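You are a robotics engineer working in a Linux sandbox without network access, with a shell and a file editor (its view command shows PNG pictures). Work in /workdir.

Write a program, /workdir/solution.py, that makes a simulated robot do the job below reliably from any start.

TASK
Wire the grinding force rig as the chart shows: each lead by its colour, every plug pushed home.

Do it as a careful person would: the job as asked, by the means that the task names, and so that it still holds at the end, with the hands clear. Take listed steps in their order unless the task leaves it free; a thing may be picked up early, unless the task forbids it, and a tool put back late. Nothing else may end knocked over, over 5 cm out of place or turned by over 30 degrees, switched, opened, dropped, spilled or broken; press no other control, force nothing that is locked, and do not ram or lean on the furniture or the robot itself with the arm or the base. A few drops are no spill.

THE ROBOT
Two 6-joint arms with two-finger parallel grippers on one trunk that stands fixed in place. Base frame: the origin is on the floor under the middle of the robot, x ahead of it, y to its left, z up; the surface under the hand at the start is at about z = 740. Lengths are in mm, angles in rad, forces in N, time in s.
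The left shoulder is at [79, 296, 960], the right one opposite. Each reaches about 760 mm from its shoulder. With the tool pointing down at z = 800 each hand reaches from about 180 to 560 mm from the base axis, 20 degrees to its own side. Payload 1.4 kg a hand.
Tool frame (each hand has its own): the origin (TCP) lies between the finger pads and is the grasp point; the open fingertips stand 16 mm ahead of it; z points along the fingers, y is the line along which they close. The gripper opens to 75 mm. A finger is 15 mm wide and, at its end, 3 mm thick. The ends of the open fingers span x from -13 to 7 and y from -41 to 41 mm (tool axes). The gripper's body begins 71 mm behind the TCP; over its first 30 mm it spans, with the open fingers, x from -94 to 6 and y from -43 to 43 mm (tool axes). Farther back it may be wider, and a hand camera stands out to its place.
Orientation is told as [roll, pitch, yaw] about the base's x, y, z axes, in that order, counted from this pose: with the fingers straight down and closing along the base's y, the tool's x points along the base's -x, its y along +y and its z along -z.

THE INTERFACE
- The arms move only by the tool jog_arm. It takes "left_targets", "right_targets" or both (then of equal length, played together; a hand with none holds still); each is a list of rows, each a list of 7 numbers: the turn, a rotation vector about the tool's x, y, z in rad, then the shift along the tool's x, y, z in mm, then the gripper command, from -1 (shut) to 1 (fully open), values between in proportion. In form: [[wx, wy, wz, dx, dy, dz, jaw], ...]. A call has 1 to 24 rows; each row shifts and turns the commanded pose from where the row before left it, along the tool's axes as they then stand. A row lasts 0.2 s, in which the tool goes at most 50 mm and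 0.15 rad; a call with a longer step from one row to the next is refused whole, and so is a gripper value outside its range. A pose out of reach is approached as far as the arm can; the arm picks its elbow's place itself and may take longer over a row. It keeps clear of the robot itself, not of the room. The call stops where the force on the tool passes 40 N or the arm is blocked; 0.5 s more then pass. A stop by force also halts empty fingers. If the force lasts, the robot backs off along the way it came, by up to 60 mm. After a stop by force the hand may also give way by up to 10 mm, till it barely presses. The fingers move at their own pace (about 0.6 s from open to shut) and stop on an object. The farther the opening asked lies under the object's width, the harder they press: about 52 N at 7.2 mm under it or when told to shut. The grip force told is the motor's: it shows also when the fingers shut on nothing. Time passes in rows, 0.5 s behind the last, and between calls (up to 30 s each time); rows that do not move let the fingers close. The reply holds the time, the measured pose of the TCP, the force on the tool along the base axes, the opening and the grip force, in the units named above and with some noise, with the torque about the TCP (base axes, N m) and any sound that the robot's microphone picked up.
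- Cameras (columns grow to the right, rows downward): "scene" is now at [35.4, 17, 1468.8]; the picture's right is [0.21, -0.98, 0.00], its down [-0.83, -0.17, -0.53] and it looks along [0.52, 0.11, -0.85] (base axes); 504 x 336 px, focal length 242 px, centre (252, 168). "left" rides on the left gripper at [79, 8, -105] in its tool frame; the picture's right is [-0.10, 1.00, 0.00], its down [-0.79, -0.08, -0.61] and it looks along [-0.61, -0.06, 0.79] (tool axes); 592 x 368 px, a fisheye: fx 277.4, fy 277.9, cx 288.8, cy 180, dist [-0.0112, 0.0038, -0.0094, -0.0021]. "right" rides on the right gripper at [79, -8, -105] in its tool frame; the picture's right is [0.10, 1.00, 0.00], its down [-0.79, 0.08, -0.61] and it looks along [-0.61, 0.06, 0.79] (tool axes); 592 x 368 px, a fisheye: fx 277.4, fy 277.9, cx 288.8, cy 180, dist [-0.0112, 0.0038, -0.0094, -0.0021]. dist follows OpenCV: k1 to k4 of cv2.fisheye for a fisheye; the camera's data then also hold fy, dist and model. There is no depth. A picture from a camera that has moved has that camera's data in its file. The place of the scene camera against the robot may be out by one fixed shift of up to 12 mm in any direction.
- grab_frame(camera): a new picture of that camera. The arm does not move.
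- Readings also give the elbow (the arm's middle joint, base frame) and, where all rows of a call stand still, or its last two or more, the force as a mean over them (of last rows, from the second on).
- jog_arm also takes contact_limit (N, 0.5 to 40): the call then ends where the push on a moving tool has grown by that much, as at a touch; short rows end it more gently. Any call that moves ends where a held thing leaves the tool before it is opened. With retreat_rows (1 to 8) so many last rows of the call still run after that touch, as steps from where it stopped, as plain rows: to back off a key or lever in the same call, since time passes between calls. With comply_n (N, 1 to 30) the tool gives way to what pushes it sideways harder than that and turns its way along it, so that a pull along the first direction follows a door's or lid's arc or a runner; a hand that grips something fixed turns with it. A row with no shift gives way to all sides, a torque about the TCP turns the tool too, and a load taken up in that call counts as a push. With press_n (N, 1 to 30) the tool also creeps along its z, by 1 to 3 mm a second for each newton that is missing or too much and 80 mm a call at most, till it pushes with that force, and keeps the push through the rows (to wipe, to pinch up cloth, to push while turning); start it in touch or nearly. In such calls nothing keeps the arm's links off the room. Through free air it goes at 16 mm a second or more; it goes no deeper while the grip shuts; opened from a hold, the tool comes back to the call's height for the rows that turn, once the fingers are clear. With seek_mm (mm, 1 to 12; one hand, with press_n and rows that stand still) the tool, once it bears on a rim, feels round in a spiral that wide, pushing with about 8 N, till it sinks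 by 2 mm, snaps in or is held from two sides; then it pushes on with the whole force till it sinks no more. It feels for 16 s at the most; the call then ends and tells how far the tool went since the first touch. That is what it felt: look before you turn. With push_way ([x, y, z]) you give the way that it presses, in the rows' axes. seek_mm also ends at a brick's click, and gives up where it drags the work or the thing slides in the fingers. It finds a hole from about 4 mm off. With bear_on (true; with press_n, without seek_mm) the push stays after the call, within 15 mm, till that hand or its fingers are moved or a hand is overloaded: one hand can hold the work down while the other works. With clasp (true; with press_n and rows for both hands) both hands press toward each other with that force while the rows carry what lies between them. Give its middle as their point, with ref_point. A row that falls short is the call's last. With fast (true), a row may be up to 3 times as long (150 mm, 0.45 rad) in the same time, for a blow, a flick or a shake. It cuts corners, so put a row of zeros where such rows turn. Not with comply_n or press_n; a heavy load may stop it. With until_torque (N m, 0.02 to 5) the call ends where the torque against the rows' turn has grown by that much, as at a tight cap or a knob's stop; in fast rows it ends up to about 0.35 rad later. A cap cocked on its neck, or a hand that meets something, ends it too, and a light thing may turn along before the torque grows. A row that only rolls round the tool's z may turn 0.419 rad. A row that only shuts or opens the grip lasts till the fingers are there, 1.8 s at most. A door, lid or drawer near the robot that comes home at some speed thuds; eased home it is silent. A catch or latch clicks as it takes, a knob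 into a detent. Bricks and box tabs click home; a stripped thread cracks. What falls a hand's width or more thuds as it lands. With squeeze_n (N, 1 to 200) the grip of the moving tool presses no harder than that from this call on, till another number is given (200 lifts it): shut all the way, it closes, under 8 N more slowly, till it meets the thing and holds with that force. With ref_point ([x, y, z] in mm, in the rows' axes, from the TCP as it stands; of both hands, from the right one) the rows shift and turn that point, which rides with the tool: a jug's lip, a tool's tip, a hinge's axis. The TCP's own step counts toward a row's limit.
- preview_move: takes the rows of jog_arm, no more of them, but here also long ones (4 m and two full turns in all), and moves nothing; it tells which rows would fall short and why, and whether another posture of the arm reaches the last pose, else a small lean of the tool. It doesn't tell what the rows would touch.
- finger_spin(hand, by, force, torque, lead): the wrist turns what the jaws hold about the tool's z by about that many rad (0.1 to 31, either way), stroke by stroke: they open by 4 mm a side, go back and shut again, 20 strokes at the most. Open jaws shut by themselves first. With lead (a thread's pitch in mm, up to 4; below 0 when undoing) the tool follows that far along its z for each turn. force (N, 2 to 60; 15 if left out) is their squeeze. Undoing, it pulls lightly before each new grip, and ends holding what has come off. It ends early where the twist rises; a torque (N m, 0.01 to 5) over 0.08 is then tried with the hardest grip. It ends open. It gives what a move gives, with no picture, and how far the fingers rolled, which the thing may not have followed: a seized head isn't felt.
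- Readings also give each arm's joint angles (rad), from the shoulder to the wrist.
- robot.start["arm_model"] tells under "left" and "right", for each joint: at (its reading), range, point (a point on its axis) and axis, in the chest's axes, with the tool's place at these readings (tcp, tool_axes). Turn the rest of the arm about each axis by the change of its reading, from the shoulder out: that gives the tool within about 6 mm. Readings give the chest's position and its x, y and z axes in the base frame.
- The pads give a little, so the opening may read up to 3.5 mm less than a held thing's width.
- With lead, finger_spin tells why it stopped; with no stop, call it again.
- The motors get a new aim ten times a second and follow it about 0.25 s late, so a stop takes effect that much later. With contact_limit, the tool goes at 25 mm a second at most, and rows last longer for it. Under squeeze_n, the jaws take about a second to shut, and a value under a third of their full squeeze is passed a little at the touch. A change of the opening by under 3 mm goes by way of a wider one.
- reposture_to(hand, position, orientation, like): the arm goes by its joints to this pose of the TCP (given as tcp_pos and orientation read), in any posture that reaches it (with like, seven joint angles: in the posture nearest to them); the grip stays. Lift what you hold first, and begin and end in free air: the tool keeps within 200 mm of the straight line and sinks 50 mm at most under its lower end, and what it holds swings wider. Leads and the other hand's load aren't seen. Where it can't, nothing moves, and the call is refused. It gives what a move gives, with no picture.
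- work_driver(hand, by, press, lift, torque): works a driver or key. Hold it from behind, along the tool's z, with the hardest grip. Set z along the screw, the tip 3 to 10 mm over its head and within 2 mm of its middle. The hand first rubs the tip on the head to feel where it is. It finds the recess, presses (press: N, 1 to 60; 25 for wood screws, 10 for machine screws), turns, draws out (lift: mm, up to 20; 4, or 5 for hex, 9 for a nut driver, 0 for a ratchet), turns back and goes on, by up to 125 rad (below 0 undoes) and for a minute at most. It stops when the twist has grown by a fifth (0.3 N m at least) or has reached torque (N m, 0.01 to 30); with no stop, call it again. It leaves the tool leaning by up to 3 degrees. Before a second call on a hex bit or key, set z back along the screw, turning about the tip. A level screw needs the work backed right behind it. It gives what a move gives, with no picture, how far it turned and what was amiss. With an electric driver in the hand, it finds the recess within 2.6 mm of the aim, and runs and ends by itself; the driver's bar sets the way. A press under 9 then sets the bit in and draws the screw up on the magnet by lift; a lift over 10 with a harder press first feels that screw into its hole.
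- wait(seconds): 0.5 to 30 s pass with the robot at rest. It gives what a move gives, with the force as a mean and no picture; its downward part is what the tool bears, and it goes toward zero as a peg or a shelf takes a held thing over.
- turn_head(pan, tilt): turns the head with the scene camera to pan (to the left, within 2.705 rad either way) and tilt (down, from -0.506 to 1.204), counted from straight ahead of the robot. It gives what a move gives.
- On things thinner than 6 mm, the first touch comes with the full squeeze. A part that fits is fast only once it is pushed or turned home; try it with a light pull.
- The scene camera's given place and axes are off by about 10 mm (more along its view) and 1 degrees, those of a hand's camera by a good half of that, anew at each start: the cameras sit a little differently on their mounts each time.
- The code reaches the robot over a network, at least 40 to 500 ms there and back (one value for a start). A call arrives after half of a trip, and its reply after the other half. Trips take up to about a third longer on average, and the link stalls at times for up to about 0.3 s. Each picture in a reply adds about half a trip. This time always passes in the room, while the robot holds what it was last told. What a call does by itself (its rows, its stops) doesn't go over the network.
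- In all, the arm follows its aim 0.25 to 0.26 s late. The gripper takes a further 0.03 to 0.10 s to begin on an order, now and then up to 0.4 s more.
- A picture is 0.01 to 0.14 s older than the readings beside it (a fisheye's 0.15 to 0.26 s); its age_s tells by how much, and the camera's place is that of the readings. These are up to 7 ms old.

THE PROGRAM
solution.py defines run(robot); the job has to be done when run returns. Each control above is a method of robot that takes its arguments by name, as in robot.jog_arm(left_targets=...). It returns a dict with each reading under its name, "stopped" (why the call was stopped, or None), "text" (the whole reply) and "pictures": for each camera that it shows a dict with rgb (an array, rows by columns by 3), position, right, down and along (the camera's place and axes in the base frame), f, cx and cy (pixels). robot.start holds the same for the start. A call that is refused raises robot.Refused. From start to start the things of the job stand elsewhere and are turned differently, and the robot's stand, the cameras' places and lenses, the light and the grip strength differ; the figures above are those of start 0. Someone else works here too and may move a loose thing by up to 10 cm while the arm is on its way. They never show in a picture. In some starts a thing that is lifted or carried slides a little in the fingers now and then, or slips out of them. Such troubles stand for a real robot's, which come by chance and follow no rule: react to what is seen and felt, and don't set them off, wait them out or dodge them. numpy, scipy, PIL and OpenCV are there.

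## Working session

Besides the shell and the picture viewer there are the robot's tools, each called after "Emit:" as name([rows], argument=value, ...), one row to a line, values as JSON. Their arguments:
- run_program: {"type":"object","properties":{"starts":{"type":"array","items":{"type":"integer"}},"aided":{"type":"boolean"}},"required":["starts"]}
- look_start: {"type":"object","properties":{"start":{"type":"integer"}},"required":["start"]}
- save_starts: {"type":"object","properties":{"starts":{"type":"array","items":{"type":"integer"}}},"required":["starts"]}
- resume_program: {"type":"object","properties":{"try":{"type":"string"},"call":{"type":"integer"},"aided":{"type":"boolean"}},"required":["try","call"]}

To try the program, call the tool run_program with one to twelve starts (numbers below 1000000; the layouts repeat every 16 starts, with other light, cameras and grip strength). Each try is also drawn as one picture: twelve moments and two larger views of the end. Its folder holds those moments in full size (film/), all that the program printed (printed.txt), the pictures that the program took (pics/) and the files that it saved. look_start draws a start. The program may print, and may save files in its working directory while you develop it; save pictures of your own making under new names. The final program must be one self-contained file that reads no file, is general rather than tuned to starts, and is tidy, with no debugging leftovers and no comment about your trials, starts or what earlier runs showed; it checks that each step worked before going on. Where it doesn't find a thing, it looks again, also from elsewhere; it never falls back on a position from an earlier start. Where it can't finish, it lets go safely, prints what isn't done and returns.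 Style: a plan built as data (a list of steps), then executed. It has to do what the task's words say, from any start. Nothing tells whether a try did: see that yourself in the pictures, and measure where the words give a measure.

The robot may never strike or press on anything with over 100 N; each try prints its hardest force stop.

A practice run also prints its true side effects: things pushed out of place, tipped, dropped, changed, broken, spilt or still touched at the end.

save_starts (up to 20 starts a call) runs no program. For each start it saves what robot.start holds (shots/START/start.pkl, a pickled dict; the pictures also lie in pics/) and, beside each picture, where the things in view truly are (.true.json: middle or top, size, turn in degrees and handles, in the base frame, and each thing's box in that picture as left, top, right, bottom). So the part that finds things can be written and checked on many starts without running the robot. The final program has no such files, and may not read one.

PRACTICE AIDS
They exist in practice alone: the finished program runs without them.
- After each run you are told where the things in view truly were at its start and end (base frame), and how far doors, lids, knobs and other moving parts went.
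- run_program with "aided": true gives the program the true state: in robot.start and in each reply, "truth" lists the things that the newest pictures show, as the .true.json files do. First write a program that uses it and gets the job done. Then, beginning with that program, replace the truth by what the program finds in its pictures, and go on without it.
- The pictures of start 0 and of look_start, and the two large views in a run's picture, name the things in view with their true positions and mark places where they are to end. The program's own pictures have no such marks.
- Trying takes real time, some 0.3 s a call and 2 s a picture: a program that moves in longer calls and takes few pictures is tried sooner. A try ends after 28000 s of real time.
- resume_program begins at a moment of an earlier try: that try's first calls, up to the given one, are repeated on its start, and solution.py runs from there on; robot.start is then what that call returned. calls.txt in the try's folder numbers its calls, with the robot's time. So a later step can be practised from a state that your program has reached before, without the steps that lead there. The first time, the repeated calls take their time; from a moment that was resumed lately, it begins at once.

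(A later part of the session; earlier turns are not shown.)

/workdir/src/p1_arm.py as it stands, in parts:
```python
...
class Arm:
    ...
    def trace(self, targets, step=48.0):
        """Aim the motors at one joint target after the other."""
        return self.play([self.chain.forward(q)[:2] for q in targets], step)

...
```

Emit:
run_program(starts=[54,55,50,45,32,33,35,37,41,42,43,44])

```text
start 54: the program ran to its end; ended at 874 s after 591 calls; force stops 0; side effects: none; picture: runs/035_start54/film.png
truly, at the start (base frame, mm): red lead middle [431.0, 126.0, 742.0]; red plug middle [437.0, 331.0, 746.0], turned -2.0 degrees; red plug middle [425.0, -78.0, 746.0], turned -2.0 degrees; green lead middle [302.0, 29.0, 743.0]; green plug middle [360.0, 222.0, 749.0], turned 18.0 degrees; green plug middle [244.0, -163.0, 746.0], turned -17.0 degrees; blue lead middle [340.0, 201.0, 743.0]; blue plug middle [382.0, 395.0, 746.0], turned -7.0 degrees; blue plug middle [345.0, 14.0, 747.0], turned 17.0 degrees; white lead middle [416.0, -351.0, 742.0]; white plug middle [418.0, -207.0, 746.0], turned 0.0 degrees; white plug middle [414.0, -496.0, 746.0], turned -1.0 degrees; yellow lead middle [419.0, -356.0, 744.0]; yellow plug middle [367.0, -220.0, 746.0], turned 16.0 degrees; yellow plug middle [477.0, -490.0, 746.0], turned 21.0 degrees; logger middle [505.0, -238.0, 782.0], turned -91.0 degrees
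truly, at the end (base frame, mm): red lead middle [381.0, 134.0, 758.0]; red plug middle [490.0, 269.0, 779.0], turned -67.0 degrees; red plug middle [449.0, 23.0, 779.0], turned 96.0 degrees; green lead middle [389.0, 91.0, 761.0]; green plug middle [504.0, 226.0, 779.0], turned -68.0 degrees; green plug middle [451.0, -22.0, 780.0], turned 95.0 degrees; blue lead middle [378.0, 118.0, 760.0]; blue plug middle [519.0, 184.0, 780.0], turned -68.0 degrees; blue plug middle [445.0, 68.0, 780.0], turned 94.0 degrees; white lead middle [366.0, -156.0, 768.0]; white plug middle [456.0, -92.0, 780.0], turned -82.0 degrees; white plug middle [430.0, -202.0, 780.0], turned 92.0 degrees; yellow lead middle [378.0, -355.0, 768.0]; yellow plug middle [429.0, -272.0, 779.0], turned -88.0 degrees; yellow plug middle [428.0, -398.0, 779.0], turned 86.0 degrees; heat probe middle [495.0, -395.0, 803.0], turned -87.0 degrees
real 1217 cpu 39 pics 128

start 55: the program ran to its end; ended at 702 s after 515 calls; force stops 0; side effects: none; picture: runs/035_start55/film.png
truly, at the start (base frame, mm): red lead middle [463.0, 225.0, 742.0]; red plug middle [470.0, 430.0, 746.0], turned -2.0 degrees; red plug middle [455.0, 20.0, 746.0], turned -2.0 degrees; green lead middle [421.0, 200.0, 742.0]; green plug middle [421.0, 405.0, 746.0], turned 0.0 degrees; green plug middle [421.0, -5.0, 746.0], turned 0.0 degrees; blue lead middle [373.0, 102.0, 742.0]; blue plug middle [384.0, 306.0, 746.0], turned -3.0 degrees; blue plug middle [363.0, -103.0, 746.0], turned -3.0 degrees; white lead middle [485.0, -306.0, 742.0]; white plug middle [470.0, -162.0, 746.0], turned 6.0 degrees; white plug middle [500.0, -450.0, 746.0], turned 6.0 degrees; yellow lead middle [434.0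, -244.0, 742.0]; yellow plug middle [424.0, -99.0, 746.0], turned 4.0 degrees; yellow plug middle [444.0, -388.0, 746.0], turned 4.0 degrees; logger middle [575.0, -179.0, 782.0], turned -91.0 degrees
truly, at the end (base frame, mm): red lead middle [408.0, 163.0, 760.0]; red plug middle [486.0, 297.0, 780.0], turned -85.0 degrees; red plug middle [512.0, 58.0, 780.0], turned 96.0 degrees; green lead middle [412.0, 118.0, 760.0]; green plug middle [488.0, 252.0, 780.0], turned -84.0 degrees; green plug middle [516.0, 13.0, 780.0], turned 95.0 degrees; blue lead middle [395.0, 132.0, 760.0]; blue plug middle [492.0, 208.0, 780.0], turned -85.0 degrees; blue plug middle [508.0, 103.0, 780.0], turned 96.0 degrees; white lead middle [433.0, -112.0, 770.0]; white plug middle [521.0, -56.0, 780.0], turned -82.0 degrees; white plug middle [500.0, -142.0, 780.0], turned 90.0 degrees; yellow lead middle [422.0, -271.0, 768.0]; yellow plug middle [499.0, -212.0, 780.0], turned -90.0 degrees; yellow plug middle [500.0, -317.0, 779.0], turned 77.0 degrees
real 1040 cpu 35 pics 106

start 50: the program ran to its end; ended at 659 s after 515 calls; force stops 0; side effects: none; picture: runs/035_start50/film.png
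truly, at the start (base frame, mm): red lead middle [485.0, 125.0, 742.0]; red plug middle [510.0, 328.0, 746.0], turned -7.0 degrees; red plug middle [460.0, -78.0, 746.0], turned -7.0 degrees; green lead middle [432.0, 111.0, 742.0]; green plug middle [443.0, 316.0, 746.0], turned -3.0 degrees; green plug middle [421.0, -93.0, 746.0], turned -3.0 degrees; blue lead middle [348.0, 86.0, 742.0]; blue plug middle [326.0, 289.0, 746.0], turned 6.0 degrees; blue plug middle [369.0, -118.0, 746.0], turned 6.0 degrees; white lead middle [505.0, -380.0, 742.0]; white plug middle [537.0, -239.0, 746.0], turned -13.0 degrees; white plug middle [472.0, -521.0, 746.0], turned -13.0 degrees; yellow lead middle [399.0, -392.0, 742.0]; yellow plug middle [416.0, -248.0, 746.0], turned -7.0 degrees; yellow plug middle [381.0, -536.0, 746.0], turned -7.0 degrees; logger middle [644.0, -274.0, 782.0], turned -85.0 degrees
truly, at the end (base frame, mm): red lead middle [422.0, 72.0, 760.0]; red plug middle [513.0, 202.0, 779.0], turned -79.0 degrees; red plug middle [520.0, -30.0, 779.0], turned 95.0 degrees; green lead middle [426.0, 28.0, 760.0]; green plug middle [520.0, 157.0, 780.0], turned -77.0 degrees; green plug middle [520.0, -75.0, 780.0], turned 92.0 degrees; blue lead middle [417.0, 45.0, 760.0]; blue plug middle [528.0, 113.0, 779.0], turned -76.0 degrees; blue plug middle [520.0, 15.0, 780.0], turned 91.0 degrees; white lead middle [473.0, -222.0, 771.0]; white plug middle [519.0, -145.0, 780.0], turned -85.0 degrees; white plug middle [566.0, -246.0, 780.0], turned 94.0 degrees; yellow lead middle [475.0, -391.0, 768.0]; yellow plug middle [572.0, -316.0, 780.0], turned -85.0 degrees; yellow plug middle [518.0, -450.0, 779.0], turned 108.0 degrees
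real 978 cpu 34 pics 105

start 45: the program ran to its end; ended at 846 s after 619 calls; force stops 3, the hardest at 44 N; side effects: none; picture: runs/035_start45/film.png
truly, at the start (base frame, mm): red lead middle [439.0, 369.0, 742.0]; red plug middle [445.0, 574.0, 746.0], turned -2.0 degrees; red plug middle [433.0, 165.0, 746.0], turned -2.0 degrees; green lead middle [337.0, 218.0, 742.0]; green plug middle [381.0, 417.0, 746.0], turned -12.0 degrees; green plug middle [293.0, 18.0, 746.0], turned -12.0 degrees; blue lead middle [236.0, 218.0, 742.0]; blue plug middle [242.0, 423.0, 746.0], turned -1.0 degrees; blue plug middle [231.0, 13.0, 746.0], turned -2.0 degrees; white lead middle [394.0, -63.0, 742.0]; white plug middle [407.0, 81.0, 746.0], turned -5.0 degrees; white plug middle [382.0, -207.0, 746.0], turned -5.0 degrees; yellow lead middle [316.0, -102.0, 742.0]; yellow plug middle [357.0, 37.0, 746.0], turned -16.0 degrees; yellow plug middle [276.0, -241.0, 746.0], turned -16.0 degrees; force plate middle [550.0, 391.0, 789.0], turned -62.0 degrees
truly, at the end (base frame, mm): red lead middle [364.0, 273.0, 758.0]; red plug middle [467.0, 398.0, 780.0], turned -60.0 degrees; red plug middle [454.0, 185.0, 780.0], turned 91.0 degrees; green lead middle [375.0, 232.0, 761.0]; green plug middle [488.0, 358.0, 779.0], turned -58.0 degrees; green plug middle [452.0, 140.0, 780.0], turned 90.0 degrees; blue lead middle [377.0, 267.0, 762.0]; blue plug middle [509.0, 319.0, 780.0], turned -62.0 degrees; blue plug middle [455.0, 229.0, 780.0], turned 90.0 degrees; white lead middle [395.0, -5.0, 769.0]; white plug middle [450.0, 70.0, 780.0], turned -90.0 degrees; white plug middle [487.0, -43.0, 780.0], turned 96.0 degrees; yellow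 lead middle [445.0, -189.0, 765.0]; yellow plug middle [490.0, -113.0, 779.0], turned -80.0 degrees; yellow plug middle [541.0, -230.0, 779.0], turned 81.0 degrees; worn cup wheel middle [376.0, -890.0, 760.0], turned -90.0 degrees
   ASTRAY [  4.17   4.34 -24.27] [227.97  25.22 794.07] 415
TROUBLE connect ('blue',) the left arm did not get to [228.  25. 794.]
   ASTRAY [  3.36   4.9  -21.64] [227.99  25.78 794.07] 419
TROUBLE connect ('blue',) the left arm did not get to [228.  26. 794.]
TROUBLE connect ('blue',) the left arm was stopped: stopped in row 1 (left hand): the force on the tool passed its limit at 44 N (the readings are from after the stop); the commanded pose is now the measured one
TROUBLE connect ('blue',) the left arm was stopped: stopped in row 1 (left hand): the force on the tool passed its limit at 41 N (the readings are from after the stop); the commanded pose is now the measured one
real 1190 cpu 44 pics 124

start 32: the program ran to its end; ended at 556 s after 473 calls; force stops 0; side effects: none; picture: runs/035_start32/film.png
truly, at the start (base frame, mm): red lead middle [459.0, 341.0, 742.0]; red plug middle [459.0, 546.0, 746.0], turned 0.0 degrees; red plug middle [459.0, 136.0, 746.0], turned 0.0 degrees; green lead middle [328.0, 187.0, 742.0]; green plug middle [307.0, 390.0, 746.0], turned 4.0 degrees; green plug middle [345.0, -16.0, 746.0], turned 6.0 degrees; blue lead middle [339.0, 290.0, 744.0]; blue plug middle [382.0, 482.0, 746.0], turned 0.0 degrees; blue plug middle [305.0, 99.0, 746.0], turned 6.0 degrees; white lead middle [439.0, -79.0, 750.0]; white plug middle [423.0, 65.0, 746.0], turned 6.0 degrees; white plug middle [454.0, -223.0, 747.0], turned 5.0 degrees; yellow lead middle [452.0, -172.0,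 742.0]; yellow plug middle [447.0, -27.0, 746.0], turned 2.0 degrees; yellow plug middle [458.0, -317.0, 746.0], turned 2.0 degrees; logger middle [558.0, -77.0, 782.0], turned -84.0 degrees
truly, at the end (base frame, mm): red lead middle [434.0, 308.0, 757.0]; red plug middle [543.0, 435.0, 780.0], turned -91.0 degrees; red plug middle [485.0, 171.0, 779.0], turned 99.0 degrees; green lead middle [430.0, 258.0, 768.0]; green plug middle [539.0, 390.0, 780.0], turned -91.0 degrees; green plug middle [488.0, 126.0, 779.0], turned 98.0 degrees; blue lead middle [404.0, 280.0, 758.0]; blue plug middle [534.0, 346.0, 779.0], turned -90.0 degrees; blue plug middle [482.0, 215.0, 780.0], turned 95.0 degrees; white lead middle [411.0, -9.0, 774.0]; white plug middle [493.0, 56.0, 780.0], turned -82.0 degrees; white plug middle [479.0, -50.0, 779.0], turned -95.0 degrees; yellow lead middle [411.0, -189.0, 766.0]; yellow plug middle [485.0, -119.0, 779.0], turned -80.0 degrees; yellow plug middle [490.0, -246.0, 779.0], turned 80.0 degrees
real 861 cpu 32 pics 97

start 33: the program ran to its end; ended at 545 s after 475 calls; force stops 0; side effects: none; picture: runs/035_start33/film.png
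truly, at the start (base frame, mm): red lead middle [427.0, 315.0, 742.0]; red plug middle [432.0, 519.0, 746.0], turned -1.0 degrees; red plug middle [422.0, 110.0, 746.0], turned -1.0 degrees; green lead middle [379.0, 282.0, 742.0]; green plug middle [395.0, 486.0, 746.0], turned -4.0 degrees; green plug middle [364.0, 77.0, 746.0], turned -4.0 degrees; blue lead middle [292.0, 309.0, 742.0]; blue plug middle [285.0, 514.0, 746.0], turned 2.0 degrees; blue plug middle [299.0, 104.0, 746.0], turned 2.0 degrees; white lead middle [438.0, -154.0, 742.0]; white plug middle [418.0, -11.0, 746.0], turned 8.0 degrees; white plug middle [459.0, -298.0, 746.0], turned 8.0 degrees; yellow lead middle [345.0, -163.0, 742.0]; yellow plug middle [335.0, -19.0, 746.0], turned 4.0 degrees; yellow plug middle [355.0, -307.0, 746.0], turned 4.0 degrees; amplifier middle [567.0, 127.0, 782.0], turned -98.0 degrees
truly, at the end (base frame, mm): red lead middle [419.0, 320.0, 759.0]; red plug middle [528.0, 440.0, 780.0], turned -109.0 degrees; red plug middle [468.0, 178.0, 780.0], turned 84.0 degrees; green lead middle [407.0, 276.0, 761.0]; green plug middle [513.0, 397.0, 780.0], turned -109.0 degrees; green plug middle [461.0, 133.0, 779.0], turned 86.0 degrees; blue lead middle [382.0, 298.0, 759.0]; blue plug middle [498.0, 355.0, 780.0], turned -106.0 degrees; blue plug middle [474.0, 221.0, 780.0], turned 85.0 degrees; white lead middle [380.0, -2.0, 770.0]; white plug middle [450.0, 63.0, 780.0], turned -98.0 degrees; white plug middle [461.0, -50.0, 780.0], turned 88.0 degrees; yellow lead middle [408.0, -194.0, 765.0]; yellow plug middle [460.0, -120.0, 779.0], turned -86.0 degrees; yellow plug middle [500.0, -240.0, 779.0], turned 85.0 degrees
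real 858 cpu 30 pics 98

start 35: the program ran to its end; ended at 675 s after 523 calls; force stops 0; side effects: none; picture: runs/035_start35/film.png
truly, at the start (base frame, mm): red lead middle [442.0, 271.0, 742.0]; red plug middle [450.0, 476.0, 746.0], turned -2.0 degrees; red plug middle [434.0, 67.0, 746.0], turned -2.0 degrees; green lead middle [390.0, 301.0, 742.0]; green plug middle [404.0, 505.0, 746.0], turned -4.0 degrees; green plug middle [376.0, 97.0, 746.0], turned -4.0 degrees; blue lead middle [274.0, 222.0, 742.0]; blue plug middle [241.0, 424.0, 746.0], turned 9.0 degrees; blue plug middle [307.0, 20.0, 746.0], turned 9.0 degrees; white lead middle [339.0, -137.0, 746.0]; white plug middle [358.0, 6.0, 746.0], turned -8.0 degrees; white plug middle [319.0, -281.0, 746.0], turned -8.0 degrees; yellow lead middle [358.0, -255.0, 742.0]; yellow plug middle [356.0, -111.0, 746.0], turned 1.0 degrees; yellow plug middle [359.0, -400.0, 746.0], turned 1.0 degrees; force plate middle [559.0, 321.0, 789.0], turned -84.0 degrees
truly, at the end (base frame, mm): red lead middle [378.0, 240.0, 759.0]; red plug middle [485.0, 359.0, 780.0], turned -83.0 degrees; red plug middle [460.0, 133.0, 780.0], turned 87.0 degrees; green lead middle [378.0, 195.0, 762.0]; green plug middle [489.0, 314.0, 780.0], turned -84.0 degrees; green plug middle [458.0, 88.0, 780.0], turned 87.0 degrees; blue lead middle [370.0, 216.0, 761.0]; blue plug middle [493.0, 269.0, 780.0], turned -83.0 degrees; blue plug middle [463.0, 177.0, 780.0], turned 85.0 degrees; white lead middle [377.0, -34.0, 776.0]; white plug middle [454.0, 17.0, 780.0], turned -93.0 degrees; white plug middle [451.0, -88.0, 780.0], turned -94.0 degrees; yellow lead middle [366.0, -214.0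, 766.0]; yellow plug middle [442.0, -157.0, 779.0], turned -91.0 degrees; yellow plug middle [445.0, -270.0, 779.0], turned 79.0 degrees
real 1018 cpu 43 pics 109

start 37: the program ran to its end; ended at 826 s after 509 calls; force stops 0; side effects: none; picture: runs/035_start37/film.png
truly, at the start (base frame, mm): red lead middle [469.0, 192.0, 742.0]; red plug middle [469.0, 396.0, 746.0], turned 0.0 degrees; red plug middle [469.0, -13.0, 746.0], turned 0.0 degrees; green lead middle [339.0, 17.0, 744.0]; green plug middle [296.0, 213.0, 747.0], turned 19.0 degrees; green plug middle [366.0, -184.0, 746.0], turned 11.0 degrees; blue lead middle [366.0, 200.0, 742.0]; blue plug middle [407.0, 397.0, 746.0], turned -10.0 degrees; blue plug middle [296.0, 9.0, 746.0], turned -20.0 degrees; white lead middle [496.0, -350.0, 742.0]; white plug middle [485.0, -205.0, 746.0], turned 5.0 degrees; white plug middle [508.0, -494.0, 746.0], turned 5.0 degrees; yellow lead middle [355.0, -251.0, 742.0]; yellow plug middle [320.0, -110.0, 746.0], turned 14.0 degrees; yellow plug middle [389.0, -391.0, 746.0], turned 14.0 degrees; force plate middle [599.0, 230.0, 789.0], turned -82.0 degrees
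truly, at the end (base frame, mm): red lead middle [424.0, 127.0, 758.0]; red plug middle [524.0, 265.0, 779.0], turned -79.0 degrees; red plug middle [492.0, 2.0, 780.0], turned 97.0 degrees; green lead middle [427.0, 81.0, 763.0]; green plug middle [529.0, 221.0, 779.0], turned -80.0 degrees; green plug middle [496.0, -43.0, 780.0], turned 95.0 degrees; blue lead middle [406.0, 106.0, 758.0]; blue plug middle [535.0, 177.0, 780.0], turned -81.0 degrees; blue plug middle [487.0, 47.0, 780.0], turned 97.0 degrees; white lead middle [439.0, -187.0, 770.0]; white plug middle [503.0, -113.0, 780.0], turned -81.0 degrees; white plug middle [524.0, -223.0, 780.0], turned 93.0 degrees; yellow lead middle [457.0, -360.0, 769.0]; yellow plug middle [530.0, -293.0, 780.0], turned -84.0 degrees; yellow plug middle [539.0, -403.0, 780.0], turned 86.0 degrees
real 1093 cpu 40 pics 106

start 41: the program ran to its end; ended at 802 s after 601 calls; force stops 0; side effects: none; picture: runs/035_start41/film.png
truly, at the start (base frame, mm): red lead middle [440.0, 238.0, 742.0]; red plug middle [429.0, 442.0, 746.0], turned 3.0 degrees; red plug middle [450.0, 33.0, 746.0], turned 3.0 degrees; green lead middle [289.0, 149.0, 742.0]; green plug middle [263.0, 352.0, 746.0], turned 7.0 degrees; green plug middle [314.0, -54.0, 746.0], turned 7.0 degrees; blue lead middle [348.0, 265.0, 742.0]; blue plug middle [305.0, 466.0, 746.0], turned 12.0 degrees; blue plug middle [390.0, 65.0, 746.0], turned 12.0 degrees; white lead middle [422.0, -195.0, 742.0]; white plug middle [413.0, -51.0, 746.0], turned 4.0 degrees; white plug middle [432.0, -339.0, 746.0], turned 4.0 degrees; yellow lead middle [403.0, -282.0, 742.0]; yellow plug middle [361.0, -143.0, 746.0], turned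 17.0 degrees; yellow plug middle [444.0, -420.0, 746.0], turned 16.0 degrees; heat probe middle [532.0, -319.0, 803.0], turned -100.0 degrees
truly, at the end (base frame, mm): red lead middle [395.0, 239.0, 761.0]; red plug middle [507.0, 366.0, 780.0], turned -69.0 degrees; red plug middle [462.0, 135.0, 779.0], turned 89.0 degrees; green lead middle [398.0, 202.0, 769.0]; green plug middle [522.0, 324.0, 780.0], turned -69.0 degrees; green plug middle [462.0, 90.0, 780.0], turned 91.0 degrees; blue lead middle [418.0, 255.0, 761.0]; blue plug middle [536.0, 282.0, 780.0], turned -71.0 degrees; blue plug middle [463.0, 180.0, 779.0], turned 85.0 degrees; white lead middle [378.0, -45.0, 767.0]; white plug middle [462.0, 19.0, 780.0], turned -84.0 degrees; white plug middle [445.0, -98.0, 780.0], turned 93.0 degrees; yellow lead middle [382.0, -247.0, 768.0]; yellow plug middle [442.0, -168.0, 779.0], turned -87.0 degrees; yellow plug middle [468.0, -307.0, 780.0], turned 83.0 degrees
real 1206 cpu 53 pics 120

start 42: the program ran to its end; ended at 641 s after 517 calls; force stops 0; side effects: none; picture: runs/035_start42/film.png
truly, at the start (base frame, mm): red lead middle [448.0, 226.0, 744.0]; red plug middle [448.0, 432.0, 746.0], turned -6.0 degrees; red plug middle [457.0, 21.0, 746.0], turned 0.0 degrees; green lead middle [454.0, 316.0, 742.0]; green plug middle [495.0, 516.0, 746.0], turned -10.0 degrees; green plug middle [423.0, 115.0, 746.0], turned -10.0 degrees; blue lead middle [295.0, 154.0, 742.0]; blue plug middle [296.0, 358.0, 746.0], turned 1.0 degrees; blue plug middle [262.0, -49.0, 746.0], turned -17.0 degrees; white lead middle [354.0, -152.0, 742.0]; white plug middle [350.0, -7.0, 746.0], turned 2.0 degrees; white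 plug middle [357.0, -297.0, 746.0], turned 1.0 degrees; yellow lead middle [303.0, -80.0, 742.0]; yellow plug middle [304.0, 65.0, 746.0], turned 0.0 degrees; yellow plug middle [302.0, -224.0, 746.0], turned 0.0 degrees; force plate middle [606.0, 327.0, 789.0], turned -89.0 degrees
truly, at the end (base frame, mm): red lead middle [433.0, 239.0, 759.0]; red plug middle [535.0, 371.0, 779.0], turned -84.0 degrees; red plug middle [496.0, 106.0, 779.0], turned 98.0 degrees; green lead middle [437.0, 201.0, 757.0]; green plug middle [536.0, 326.0, 779.0], turned -84.0 degrees; green plug middle [498.0, 61.0, 779.0], turned 98.0 degrees; blue lead middle [409.0, 210.0, 758.0]; blue plug middle [535.0, 281.0, 779.0], turned -84.0 degrees; blue plug middle [492.0, 151.0, 779.0], turned 102.0 degrees; white lead middle [449.0, -83.0, 772.0]; white plug middle [502.0, -9.0, 780.0], turned -87.0 degrees; white plug middle [544.0, -115.0, 780.0], turned 89.0 degrees; yellow lead middle [467.0, -244.0, 771.0]; yellow plug middle [546.0, -185.0, 780.0], turned -87.0 degrees; yellow plug middle [547.0, -290.0, 780.0], turned 93.0 degrees
real 998 cpu 40 pics 106

start 43: the program ran to its end; ended at 573 s after 484 calls; force stops 0; side effects: none; picture: runs/035_start43/film.png
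truly, at the start (base frame, mm): red lead middle [488.0, 279.0, 742.0]; red plug middle [504.0, 483.0, 746.0], turned -5.0 degrees; red plug middle [472.0, 75.0, 746.0], turned -5.0 degrees; green lead middle [380.0, 244.0, 742.0]; green plug middle [432.0, 442.0, 746.0], turned -15.0 degrees; green plug middle [346.0, 45.0, 746.0], turned -3.0 degrees; blue lead middle [322.0, 171.0, 742.0]; blue plug middle [319.0, 376.0, 746.0], turned 1.0 degrees; blue plug middle [325.0, -34.0, 746.0], turned 1.0 degrees; white lead middle [473.0, -140.0, 742.0]; white plug middle [457.0, 4.0, 746.0], turned 6.0 degrees; white plug middle [489.0, -284.0, 746.0], turned 6.0 degrees; yellow lead middle [336.0, -178.0, 742.0]; yellow plug middle [375.0, -38.0, 746.0], turned -16.0 degrees; yellow plug middle [296.0, -317.0, 746.0], turned -16.0 degrees; force plate middle [596.0, 332.0, 789.0], turned -76.0 degrees
truly, at the end (base frame, mm): red lead middle [419.0, 219.0, 757.0]; red plug middle [517.0, 359.0, 779.0], turned -68.0 degrees; red plug middle [494.0, 105.0, 780.0], turned 100.0 degrees; green lead middle [427.0, 175.0, 761.0]; green plug middle [528.0, 315.0, 779.0], turned -74.0 degrees; green plug middle [501.0, 61.0, 780.0], turned 100.0 degrees; blue lead middle [409.0, 196.0, 759.0]; blue plug middle [539.0, 272.0, 779.0], turned -72.0 degrees; blue plug middle [487.0, 150.0, 779.0], turned 103.0 degrees; white lead middle [443.0, -74.0, 768.0]; white plug middle [512.0, -8.0, 780.0], turned -80.0 degrees; white plug middle [526.0, -102.0, 780.0], turned 88.0 degrees; yellow lead middle [453.0, -239.0, 768.0]; yellow plug middle [518.0, -172.0, 779.0], turned -91.0 degrees; yellow plug middle [539.0, -295.0, 780.0], turned 86.0 degrees
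real 887 cpu 30 pics 100

start 44: the program ran to its end; ended at 605 s after 486 calls; force stops 0; side effects: none; picture: runs/035_start44/film.png
truly, at the start (base frame, mm): red lead middle [482.0, 223.0, 742.0]; red plug middle [501.0, 427.0, 746.0], turned -5.0 degrees; red plug middle [464.0, 19.0, 746.0], turned -5.0 degrees; green lead middle [399.0, 138.0, 742.0]; green plug middle [326.0, 325.0, 746.0], turned 24.0 degrees; green plug middle [435.0, -63.0, 746.0], turned 6.0 degrees; blue lead middle [394.0, 247.0, 744.0]; blue plug middle [400.0, 450.0, 746.0], turned -4.0 degrees; blue plug middle [376.0, 43.0, 746.0], turned -8.0 degrees; white lead middle [472.0, -335.0, 742.0]; white plug middle [460.0, -191.0, 746.0], turned 5.0 degrees; white plug middle [484.0, -479.0, 746.0], turned 5.0 degrees; yellow lead middle [334.0, -269.0, 742.0]; yellow plug middle [321.0, -124.0, 746.0], turned 5.0 degrees; yellow plug middle [346.0, -413.0, 746.0], turned 5.0 degrees; logger middle [590.0, -239.0, 782.0], turned -87.0 degrees
truly, at the end (base frame, mm): red lead middle [407.0, 122.0, 758.0]; red plug middle [515.0, 248.0, 779.0], turned -69.0 degrees; red plug middle [485.0, 17.0, 780.0], turned 94.0 degrees; green lead middle [413.0, 80.0, 764.0]; green plug middle [528.0, 205.0, 779.0], turned -69.0 degrees; green plug middle [488.0, -28.0, 780.0], turned 97.0 degrees; blue lead middle [406.0, 100.0, 759.0]; blue plug middle [540.0, 162.0, 779.0], turned -71.0 degrees; blue plug middle [481.0, 61.0, 779.0], turned 98.0 degrees; white lead middle [428.0, -172.0, 769.0]; white plug middle [493.0, -98.0, 780.0], turned -86.0 degrees; white plug middle [513.0, -209.0, 779.0], turned 98.0 degrees; yellow lead middle [444.0, -330.0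, 765.0]; yellow plug middle [516.0, -278.0, 779.0], turned -80.0 degrees; yellow plug middle [529.0, -377.0, 779.0], turned 73.0 degrees
real 942 cpu 31 pics 101
```

```bash
cd /workdir && cp -r src src_v4 && for d in runs/035_start*; do echo "$d snaps $(grep -c 'heard: .*snap' $d/trace.txt) pops $(grep -c 'pop' $d/trace.txt) seated $(grep -c seated $d/trace.txt) shifts $(grep -c SHIFT $d/trace.txt) reloc $(grep -c relocate $d/trace.txt) out $(grep -c '   out' $d/trace.txt) heard: $(grep heard $d/trace.txt | sed 's/.*heard//' | sort | uniq -c | tr '\n' ' ')"; done; grep -v lag runs/035_start45/trace.txt | sed -n '/^blue/,$p' | head -150
```

```text
runs/035_start32 snaps 10 pops 0 seated 20 shifts 2 reloc 0 out 0 heard:      10 : snap 
runs/035_start33 snaps 10 pops 0 seated 20 shifts 2 reloc 0 out 0 heard:      10 : snap 
runs/035_start35 snaps 10 pops 0 seated 20 shifts 4 reloc 0 out 0 heard:      10 : snap 
runs/035_start37 snaps 10 pops 0 seated 20 shifts 3 reloc 0 out 0 heard:      10 : snap 
runs/035_start41 snaps 10 pops 0 seated 21 shifts 8 reloc 0 out 0 heard:      10 : snap 
runs/035_start42 snaps 10 pops 0 seated 20 shifts 4 reloc 0 out 0 heard:      10 : snap 
runs/035_start43 snaps 10 pops 0 seated 21 shifts 2 reloc 0 out 0 heard:      10 : snap 
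runs/035_start44 snaps 10 pops 0 seated 20 shifts 2 reloc 0 out 0 heard:      10 : snap 
runs/035_start45 snaps 10 pops 0 seated 20 shifts 6 reloc 0 out 1 heard:      10 : snap 
runs/035_start50 snaps 10 pops 0 seated 20 shifts 4 reloc 0 out 0 heard:      10 : snap 
runs/035_start54 snaps 10 pops 0 seated 20 shifts 4 reloc 5 out 2 heard:      10 : snap 
runs/035_start55 snaps 10 pops 0 seated 20 shifts 4 reloc 0 out 0 heard:      10 : snap 
blue ('amplifier', 'A') [227.55  13.42 746.  ] -92 0.75540197 call 414 pic 84
   clutter [np.int64(0), np.int64(0), np.int64(0)] 103.708466 False
connect blue: the left arm did not get to [228.  25. 794.]
blue ('amplifier', 'A') [227.92  13.97 746.  ] -90 0.75984424 call 418 pic 85
   clutter [np.int64(0), np.int64(0), np.int64(0)] 103.11965 False
connect blue: the left arm did not get to [228.  26. 794.]
blue ('amplifier', 'A') [228.86  14.37 746.  ] -93 0.7597841 call 422 pic 86
   clutter [np.int64(0), np.int64(0), np.int64(0)] 103.56048 False
   SHIFT blue (np.float64(15.0), Pinch(cost=np.float64(0.0), spot=array([228.86,  14.37, 746.  ]), yaw=np.float64(-1.6154981038850837), reach=0.0, grasp=Grasp(yaw=np.float64(-1.6154981038850837), pitch=0.0, roll=0, opening=26)), array([288.86,  14.37, 746.  ]), Grasp(yaw=np.float64(-1.6154981038850837), pitch=0.0, roll=0, opening=26), Plug(centre=array([288.86,  14.37, 746.  ]), yaw=np.float64(-1.6154981038850837), score=0.5, covered=False)) call 424
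   down [-0.2  -0.94  6.45] -2.5 [0.0, 0.1, 13.4] [ -3.1    5.23 -33.38]
   width 11.9
blue ('amplifier', 'A') [291.03  13.21 746.  ] -86 0.76198274 call 441 pic 89
   clutter [np.int64(0), np.int64(0), np.int64(0)] 63.964546 False
   near 7.5 4.4 -1.5 0.78789747
   down [-0.44  0.16  5.11] -2.5 [-4.3, 11.5, 22.6] [ -0.5   -0.64 -29.23]
   hold 0.0 -0.25 3.32
   hold 0.0 0.0 2.4
   ring score 0.54
   ring [-0.   -0.02  0.7 ] [ 0.6  -0.94  0.  ]
   hold 0.0 -0.25 1.87
   ring score 0.5
   ring [-0.   -0.01  0.1 ] [ 0.11 -0.32  0.  ]
   before [-4.29  0.65  0.48] 11.7
   in [ 1.42 -0.94  0.28] 11.7
   push 6 [ 2.33 -1.87  2.96] 11.7
      ! 471 stopped in row 8 (left hand): the arm was blocked; the commanded pose is now the measured one
   push 8.5 [ 2.26 -1.09  1.11] 11.7
   rest [ 2.71 -0.87  0.93] 11.7
   out [-20.4   -2.1   -7.13] 11.7
   hold 0.5 0.0 1.88
   ring score 0.57
   ring [-0.   -0.04  0.59] [ 0.63 -1.75  0.  ]
   before [-5.03  0.03  0.25] 11.7
   in [-1.31 -0.51 -2.55] 11.7
   push 6 [ 4.09 -3.26  2.08] 11.7
      ! 488 heard: snap
   push 8.5 [ 9.2  -4.23  3.46] 11.7
   rest [ 7.42 -2.23  1.52] 11.7
   seated blue 1.0 -2.36
blue ('force plate', 'Z') [244.86 435.03 746.  ] 59 0.80817103 call 506 pic 103
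   clutter [np.int64(0), np.int64(0), np.int64(0)] 95.94382 False
   SHIFT blue (np.float64(36.750000000000014), Pinch(cost=np.float64(21.0), spot=array([244.86, 435.03, 746.  ]), yaw=np.float64(1.024765697459726), reach=0.0, grasp=Grasp(yaw=np.float64(1.024765697459726), pitch=0.0, roll=0.3, opening=26)), array([289.86, 435.03, 746.  ]), Grasp(yaw=np.float64(1.4247656974597263), pitch=0.0, roll=0.3, opening=26), Plug(centre=array([289.86, 435.03, 746.  ]), yaw=np.float64(1.4247656974597263), score=0.5, covered=False)) call 508
   down [ 1.95 -0.3   3.69] -2.5 [2.2, -1.9, 13.8] [ -9.82   0.54 -12.63]
   down [1.33 0.02 3.14] -2.5 [2.6, -1.4, 20.9] [-12.87   1.13 -20.72]
   width 12.1
blue ('force plate', 'Z') [303.62 437.75 746.  ] 62 0.8155494 call 528 pic 106
   clutter [np.int64(0), np.int64(0), np.int64(0)] 70.804695 False
   near 6.7 -3.3 0.5 0.7869694
      ! 537 stopped in row 1 (left hand): the force on the tool passed its limit at 44 N (the readings are from after the stop); the commanded pose is now the measured one
connect blue: the left arm was stopped: stopped in row 1 (left hand): the force on the tool passed its limit at 44 N (the readings are from after the stop); the commanded pose is now the measured one
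blue ('force plate', 'Z') [302.51 438.66 746.  ] 62 0.8127284 call 539 pic 108
   clutter [np.int64(0), np.int64(0), np.int64(0)] 71.48776 False
   near 6.9 -1.4 -0.4 0.78293884
      ! 548 stopped in row 1 (left hand): the force on the tool passed its limit at 41 N (the readings are from after the stop); the commanded pose is now the measured one
connect blue: the left arm was stopped: stopped in row 1 (left hand): the force on the tool passed its limit at 41 N (the readings are from after the stop); the commanded pose is now the measured one
blue ('force plate', 'Z') [302.97 438.73 746.  ] 63 0.8137466 call 550 pic 110
   clutter [np.int64(0), np.int64(0), np.int64(0)] 71.509834 False
   SHIFT blue (np.float64(24.783455368756492), Pinch(cost=np.float64(12.25), spot=array([280.84, 395.07, 746.  ]), yaw=np.float64(1.1780972450961738), reach=49.0, grasp=Grasp(yaw=np.float64(1.1780972450961738), pitch=0.0, roll=0, opening=28)), array([269.22, 348.46, 746.  ]), Grasp(yaw=np.float64(1.1780972450961738), pitch=0.0, roll=0, opening=28), Plug(centre=array([287.97, 393.73, 746.  ]), yaw=np.float64(1.1780972450961738), score=0.5, covered=False)) call 552
   down [0.04 0.2  3.59] -2.5 [-2.5, -0.5, 18.2] [ -2.71  -0.83 -11.29]
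   width 2.0
blue ('force plate', 'Z') [298.27 394.1  746.  ] 56 0.8173523 call 569 pic 113
   clutter [np.int64(0), np.int64(0), np.int64(0)] 46.192295 False
   near 6.3 -3.8 -0.5 0.7791169
   down [0.12 0.09 3.17] -2.5 [-11.1, -11.0, 30.5] [ -2.36   0.68 -10.29]
      ! 579 stopped in row 1 (left hand): the force on the tool passed its limit at 40 N (the readings are from after the stop); the commanded pose is now the measured one
   down [ 3.69 -1.75  3.  ] -2.5 [-11.1, -12.5, 32.0] [-5.31  3.41 -9.26]
   hold 4.75 4.75 2.78
   hold 0.0 0.25 2.91
   ring score 0.47
   ring [ 0.03 -0.06 -0.33] [ 0.88 -2.76  0.  ]
   hold 0.0 -0.25 2.49
   ring score 0.51
   ring [-0.02  0.05 -0.41] [-1.29  2.18  0.  ]
   before [-4.33  0.54 -0.93] 11.7
   in [1.97 0.04 0.65] 11.7
   push 6 [ 7.68 -1.41  2.23] 11.7
      ! 603 heard: snap
   push 8.5 [13.18 -1.47  2.44] 11.7
   rest [11.27  0.1   0.87] 11.7
   seated blue 0.76 -1.28
   seated red 0.82 -0.22
   seated green 0.78 -0.11
   seated blue 0.94 -1.08
   seated red 0.94 -0.5
   seated green 0.78 -0.32
   seated blue 0.78 -0.05
   seated yellow 0.99 -0.1
   seated white 0.84 -0.32
   seated yellow 1.0 -0.53
   seated white 0.85 -0.42
```

View /workdir/runs/035_start45/film.png

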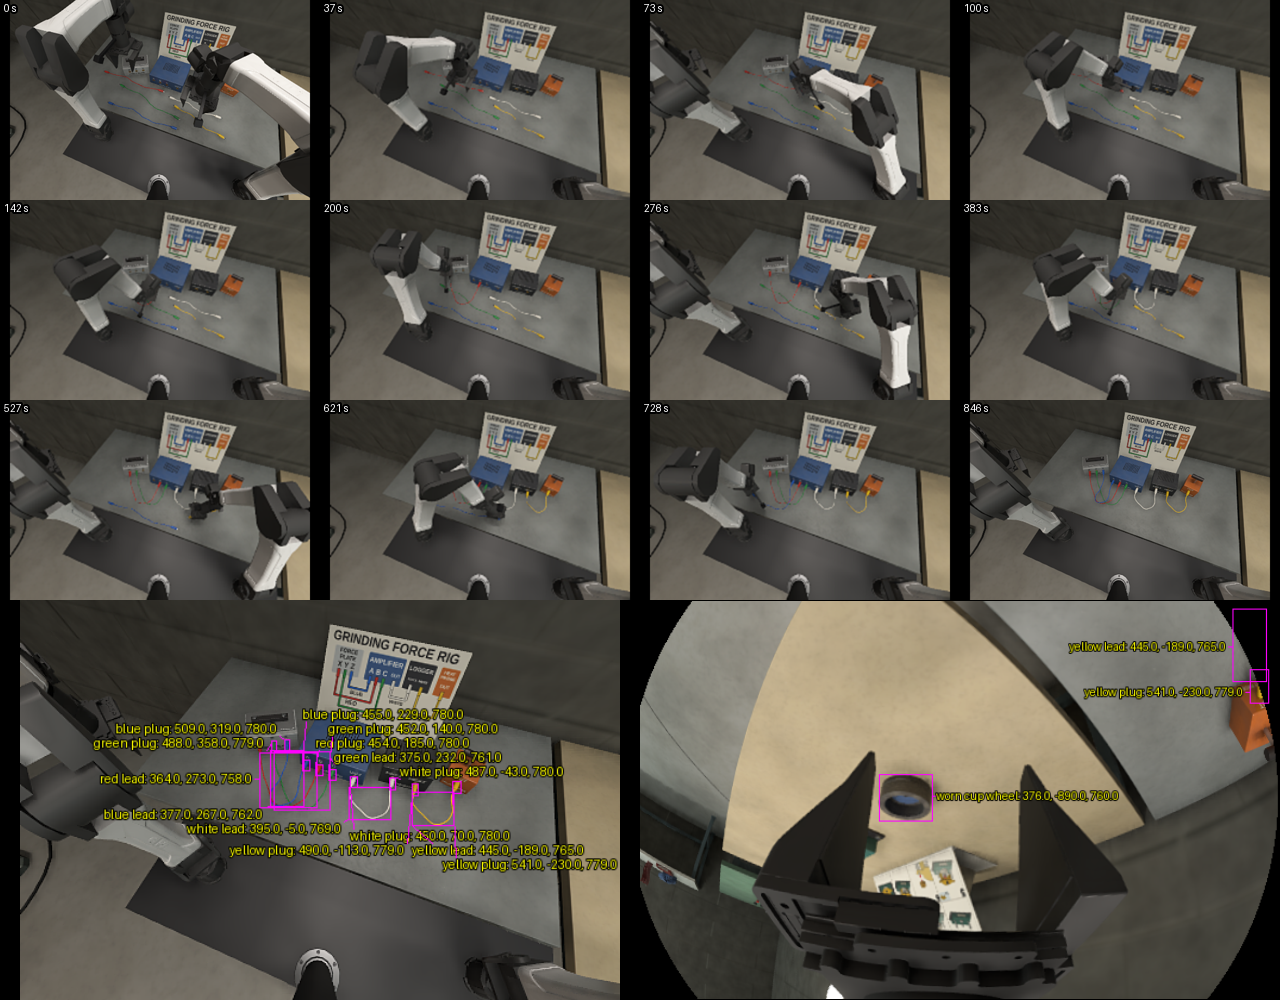

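```bash
cd /workdir && cat > t_down.py <<'E'
import re,glob,sys,numpy as np
np.set_printoptions(precision=1,suppress=True,linewidth=200)
R=[]
for f in sorted(glob.glob('runs/%s_start*/trace.txt'%sys.argv[1])):
    for l in open(f):
        if l.startswith('   down'):
            R.append([float(x) for x in re.findall(r'-?\d+\.?\d*(?:e-?\d+)?',l)])
R=np.array(R)
print(len(R))
for n,c in (('z above goal',2),('gap',3),('Fz',6),('lagz',9)):
    print(n,np.percentile(R[:,c],[0,5,25,50,75,95,100]))
print(np.unique(R[:,3],return_counts=True))
print(R[np.argsort(-R[:,6])[:15]])
E
python3 t_down.py 035; sed -n 410,445p runs/035_start45/calls.txt | cut -c1-260
```

```text
194
z above goal [-3.2 -0.   1.   1.9  3.1  4.2  6.5]
gap [-5.  -2.5 -2.5 -2.5 -2.5 -2.5 -2.5]
Fz [ 1.2  3.3  5.4  7.7 10.8 18.3 32. ]
lagz [-33.4 -16.5 -13.  -10.5  -8.6  -6.5  -5. ]
(array([-5. , -2.5]), array([  1, 193]))
[[  3.7  -1.8   3.   -2.5 -11.1 -12.5  32.   -5.3   3.4  -9.3]
 [  0.1   0.1   3.2  -2.5 -11.1 -11.   30.5  -2.4   0.7 -10.3]
 [ -0.6   0.3   4.1  -2.5  -3.5  -7.3  22.8   0.6   3.6 -13.7]
 [ -0.4   0.2   5.1  -2.5  -4.3  11.5  22.6  -0.5  -0.6 -29.2]
 [  1.3   0.    3.1  -2.5   2.6  -1.4  20.9 -12.9   1.1 -20.7]
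 [  0.7   0.2   4.6  -2.5  -3.1   3.6  19.4  -1.7  -2.7 -13.5]
 [ -0.2   0.5   2.2  -2.5  -6.4  -6.8  19.1  -1.8  -0.3  -8.8]
 [  1.   -0.5   4.5  -2.5  -2.8   1.7  18.7  -3.9  -1.3 -14.9]
 [ -0.4   0.3   4.4  -2.5  -2.5  -0.4  18.5  -0.4   0.5 -16.2]
 [ -0.8   0.    4.   -2.5  -3.4  -4.9  18.4  -2.4   2.3 -14.8]
 [  0.    0.2   3.6  -2.5  -2.5  -0.5  18.2  -2.7  -0.8 -11.3]
 [  0.1  -0.1   3.5  -2.5  -1.4   1.4  17.6  -3.6  -3.2 -11.8]
 [ -1.2   0.5   3.5  -2.5  -2.5   7.8  16.7  -1.9   0.3 -13. ]
 [ -0.7  -0.1   3.9  -2.5  -4.2  -5.3  16.5  -5.1   1.5 -13.4]
 [  1.3   0.9   3.4  -2.5  -1.   -4.2  16.1  -2.3  -3.4 -10. ]]
410 559.2 s jog_arm
411 559.5 s grab_frame
412 563.2 s jog_arm
413 567.4 s jog_arm
414 567.6 s grab_frame
415 570.4 s jog_arm
416 571.4 s reposture_to
417 573.9 s jog_arm
418 574.2 s grab_frame
419 576.8 s jog_arm
420 577.8 s reposture_to
421 580.4 s jog_arm
422 580.6 s grab_frame
423 582.8 s jog_arm
424 583.0 s grab_frame
425 589.4 s jog_arm
426 590.4 s jog_arm
427 591.4 s jog_arm
428 592.3 s jog_arm
429 593.2 s jog_arm
430 594.2 s jog_arm
431 595.1 s jog_arm
432 596.0 s jog_arm
433 597.4 s jog_arm
434 599.0 s jog_arm
435 599.2 s grab_frame
436 601.3 s jog_arm
437 602.6 s jog_arm
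438 604.0 s jog_arm
439 605.5 s jog_arm
440 608.8 s jog_arm
441 609.0 s grab_frame
442 612.4 s jog_arm
443 612.7 s grab_frame
444 614.0 s jog_arm
445 614.9 s jog_arm
```

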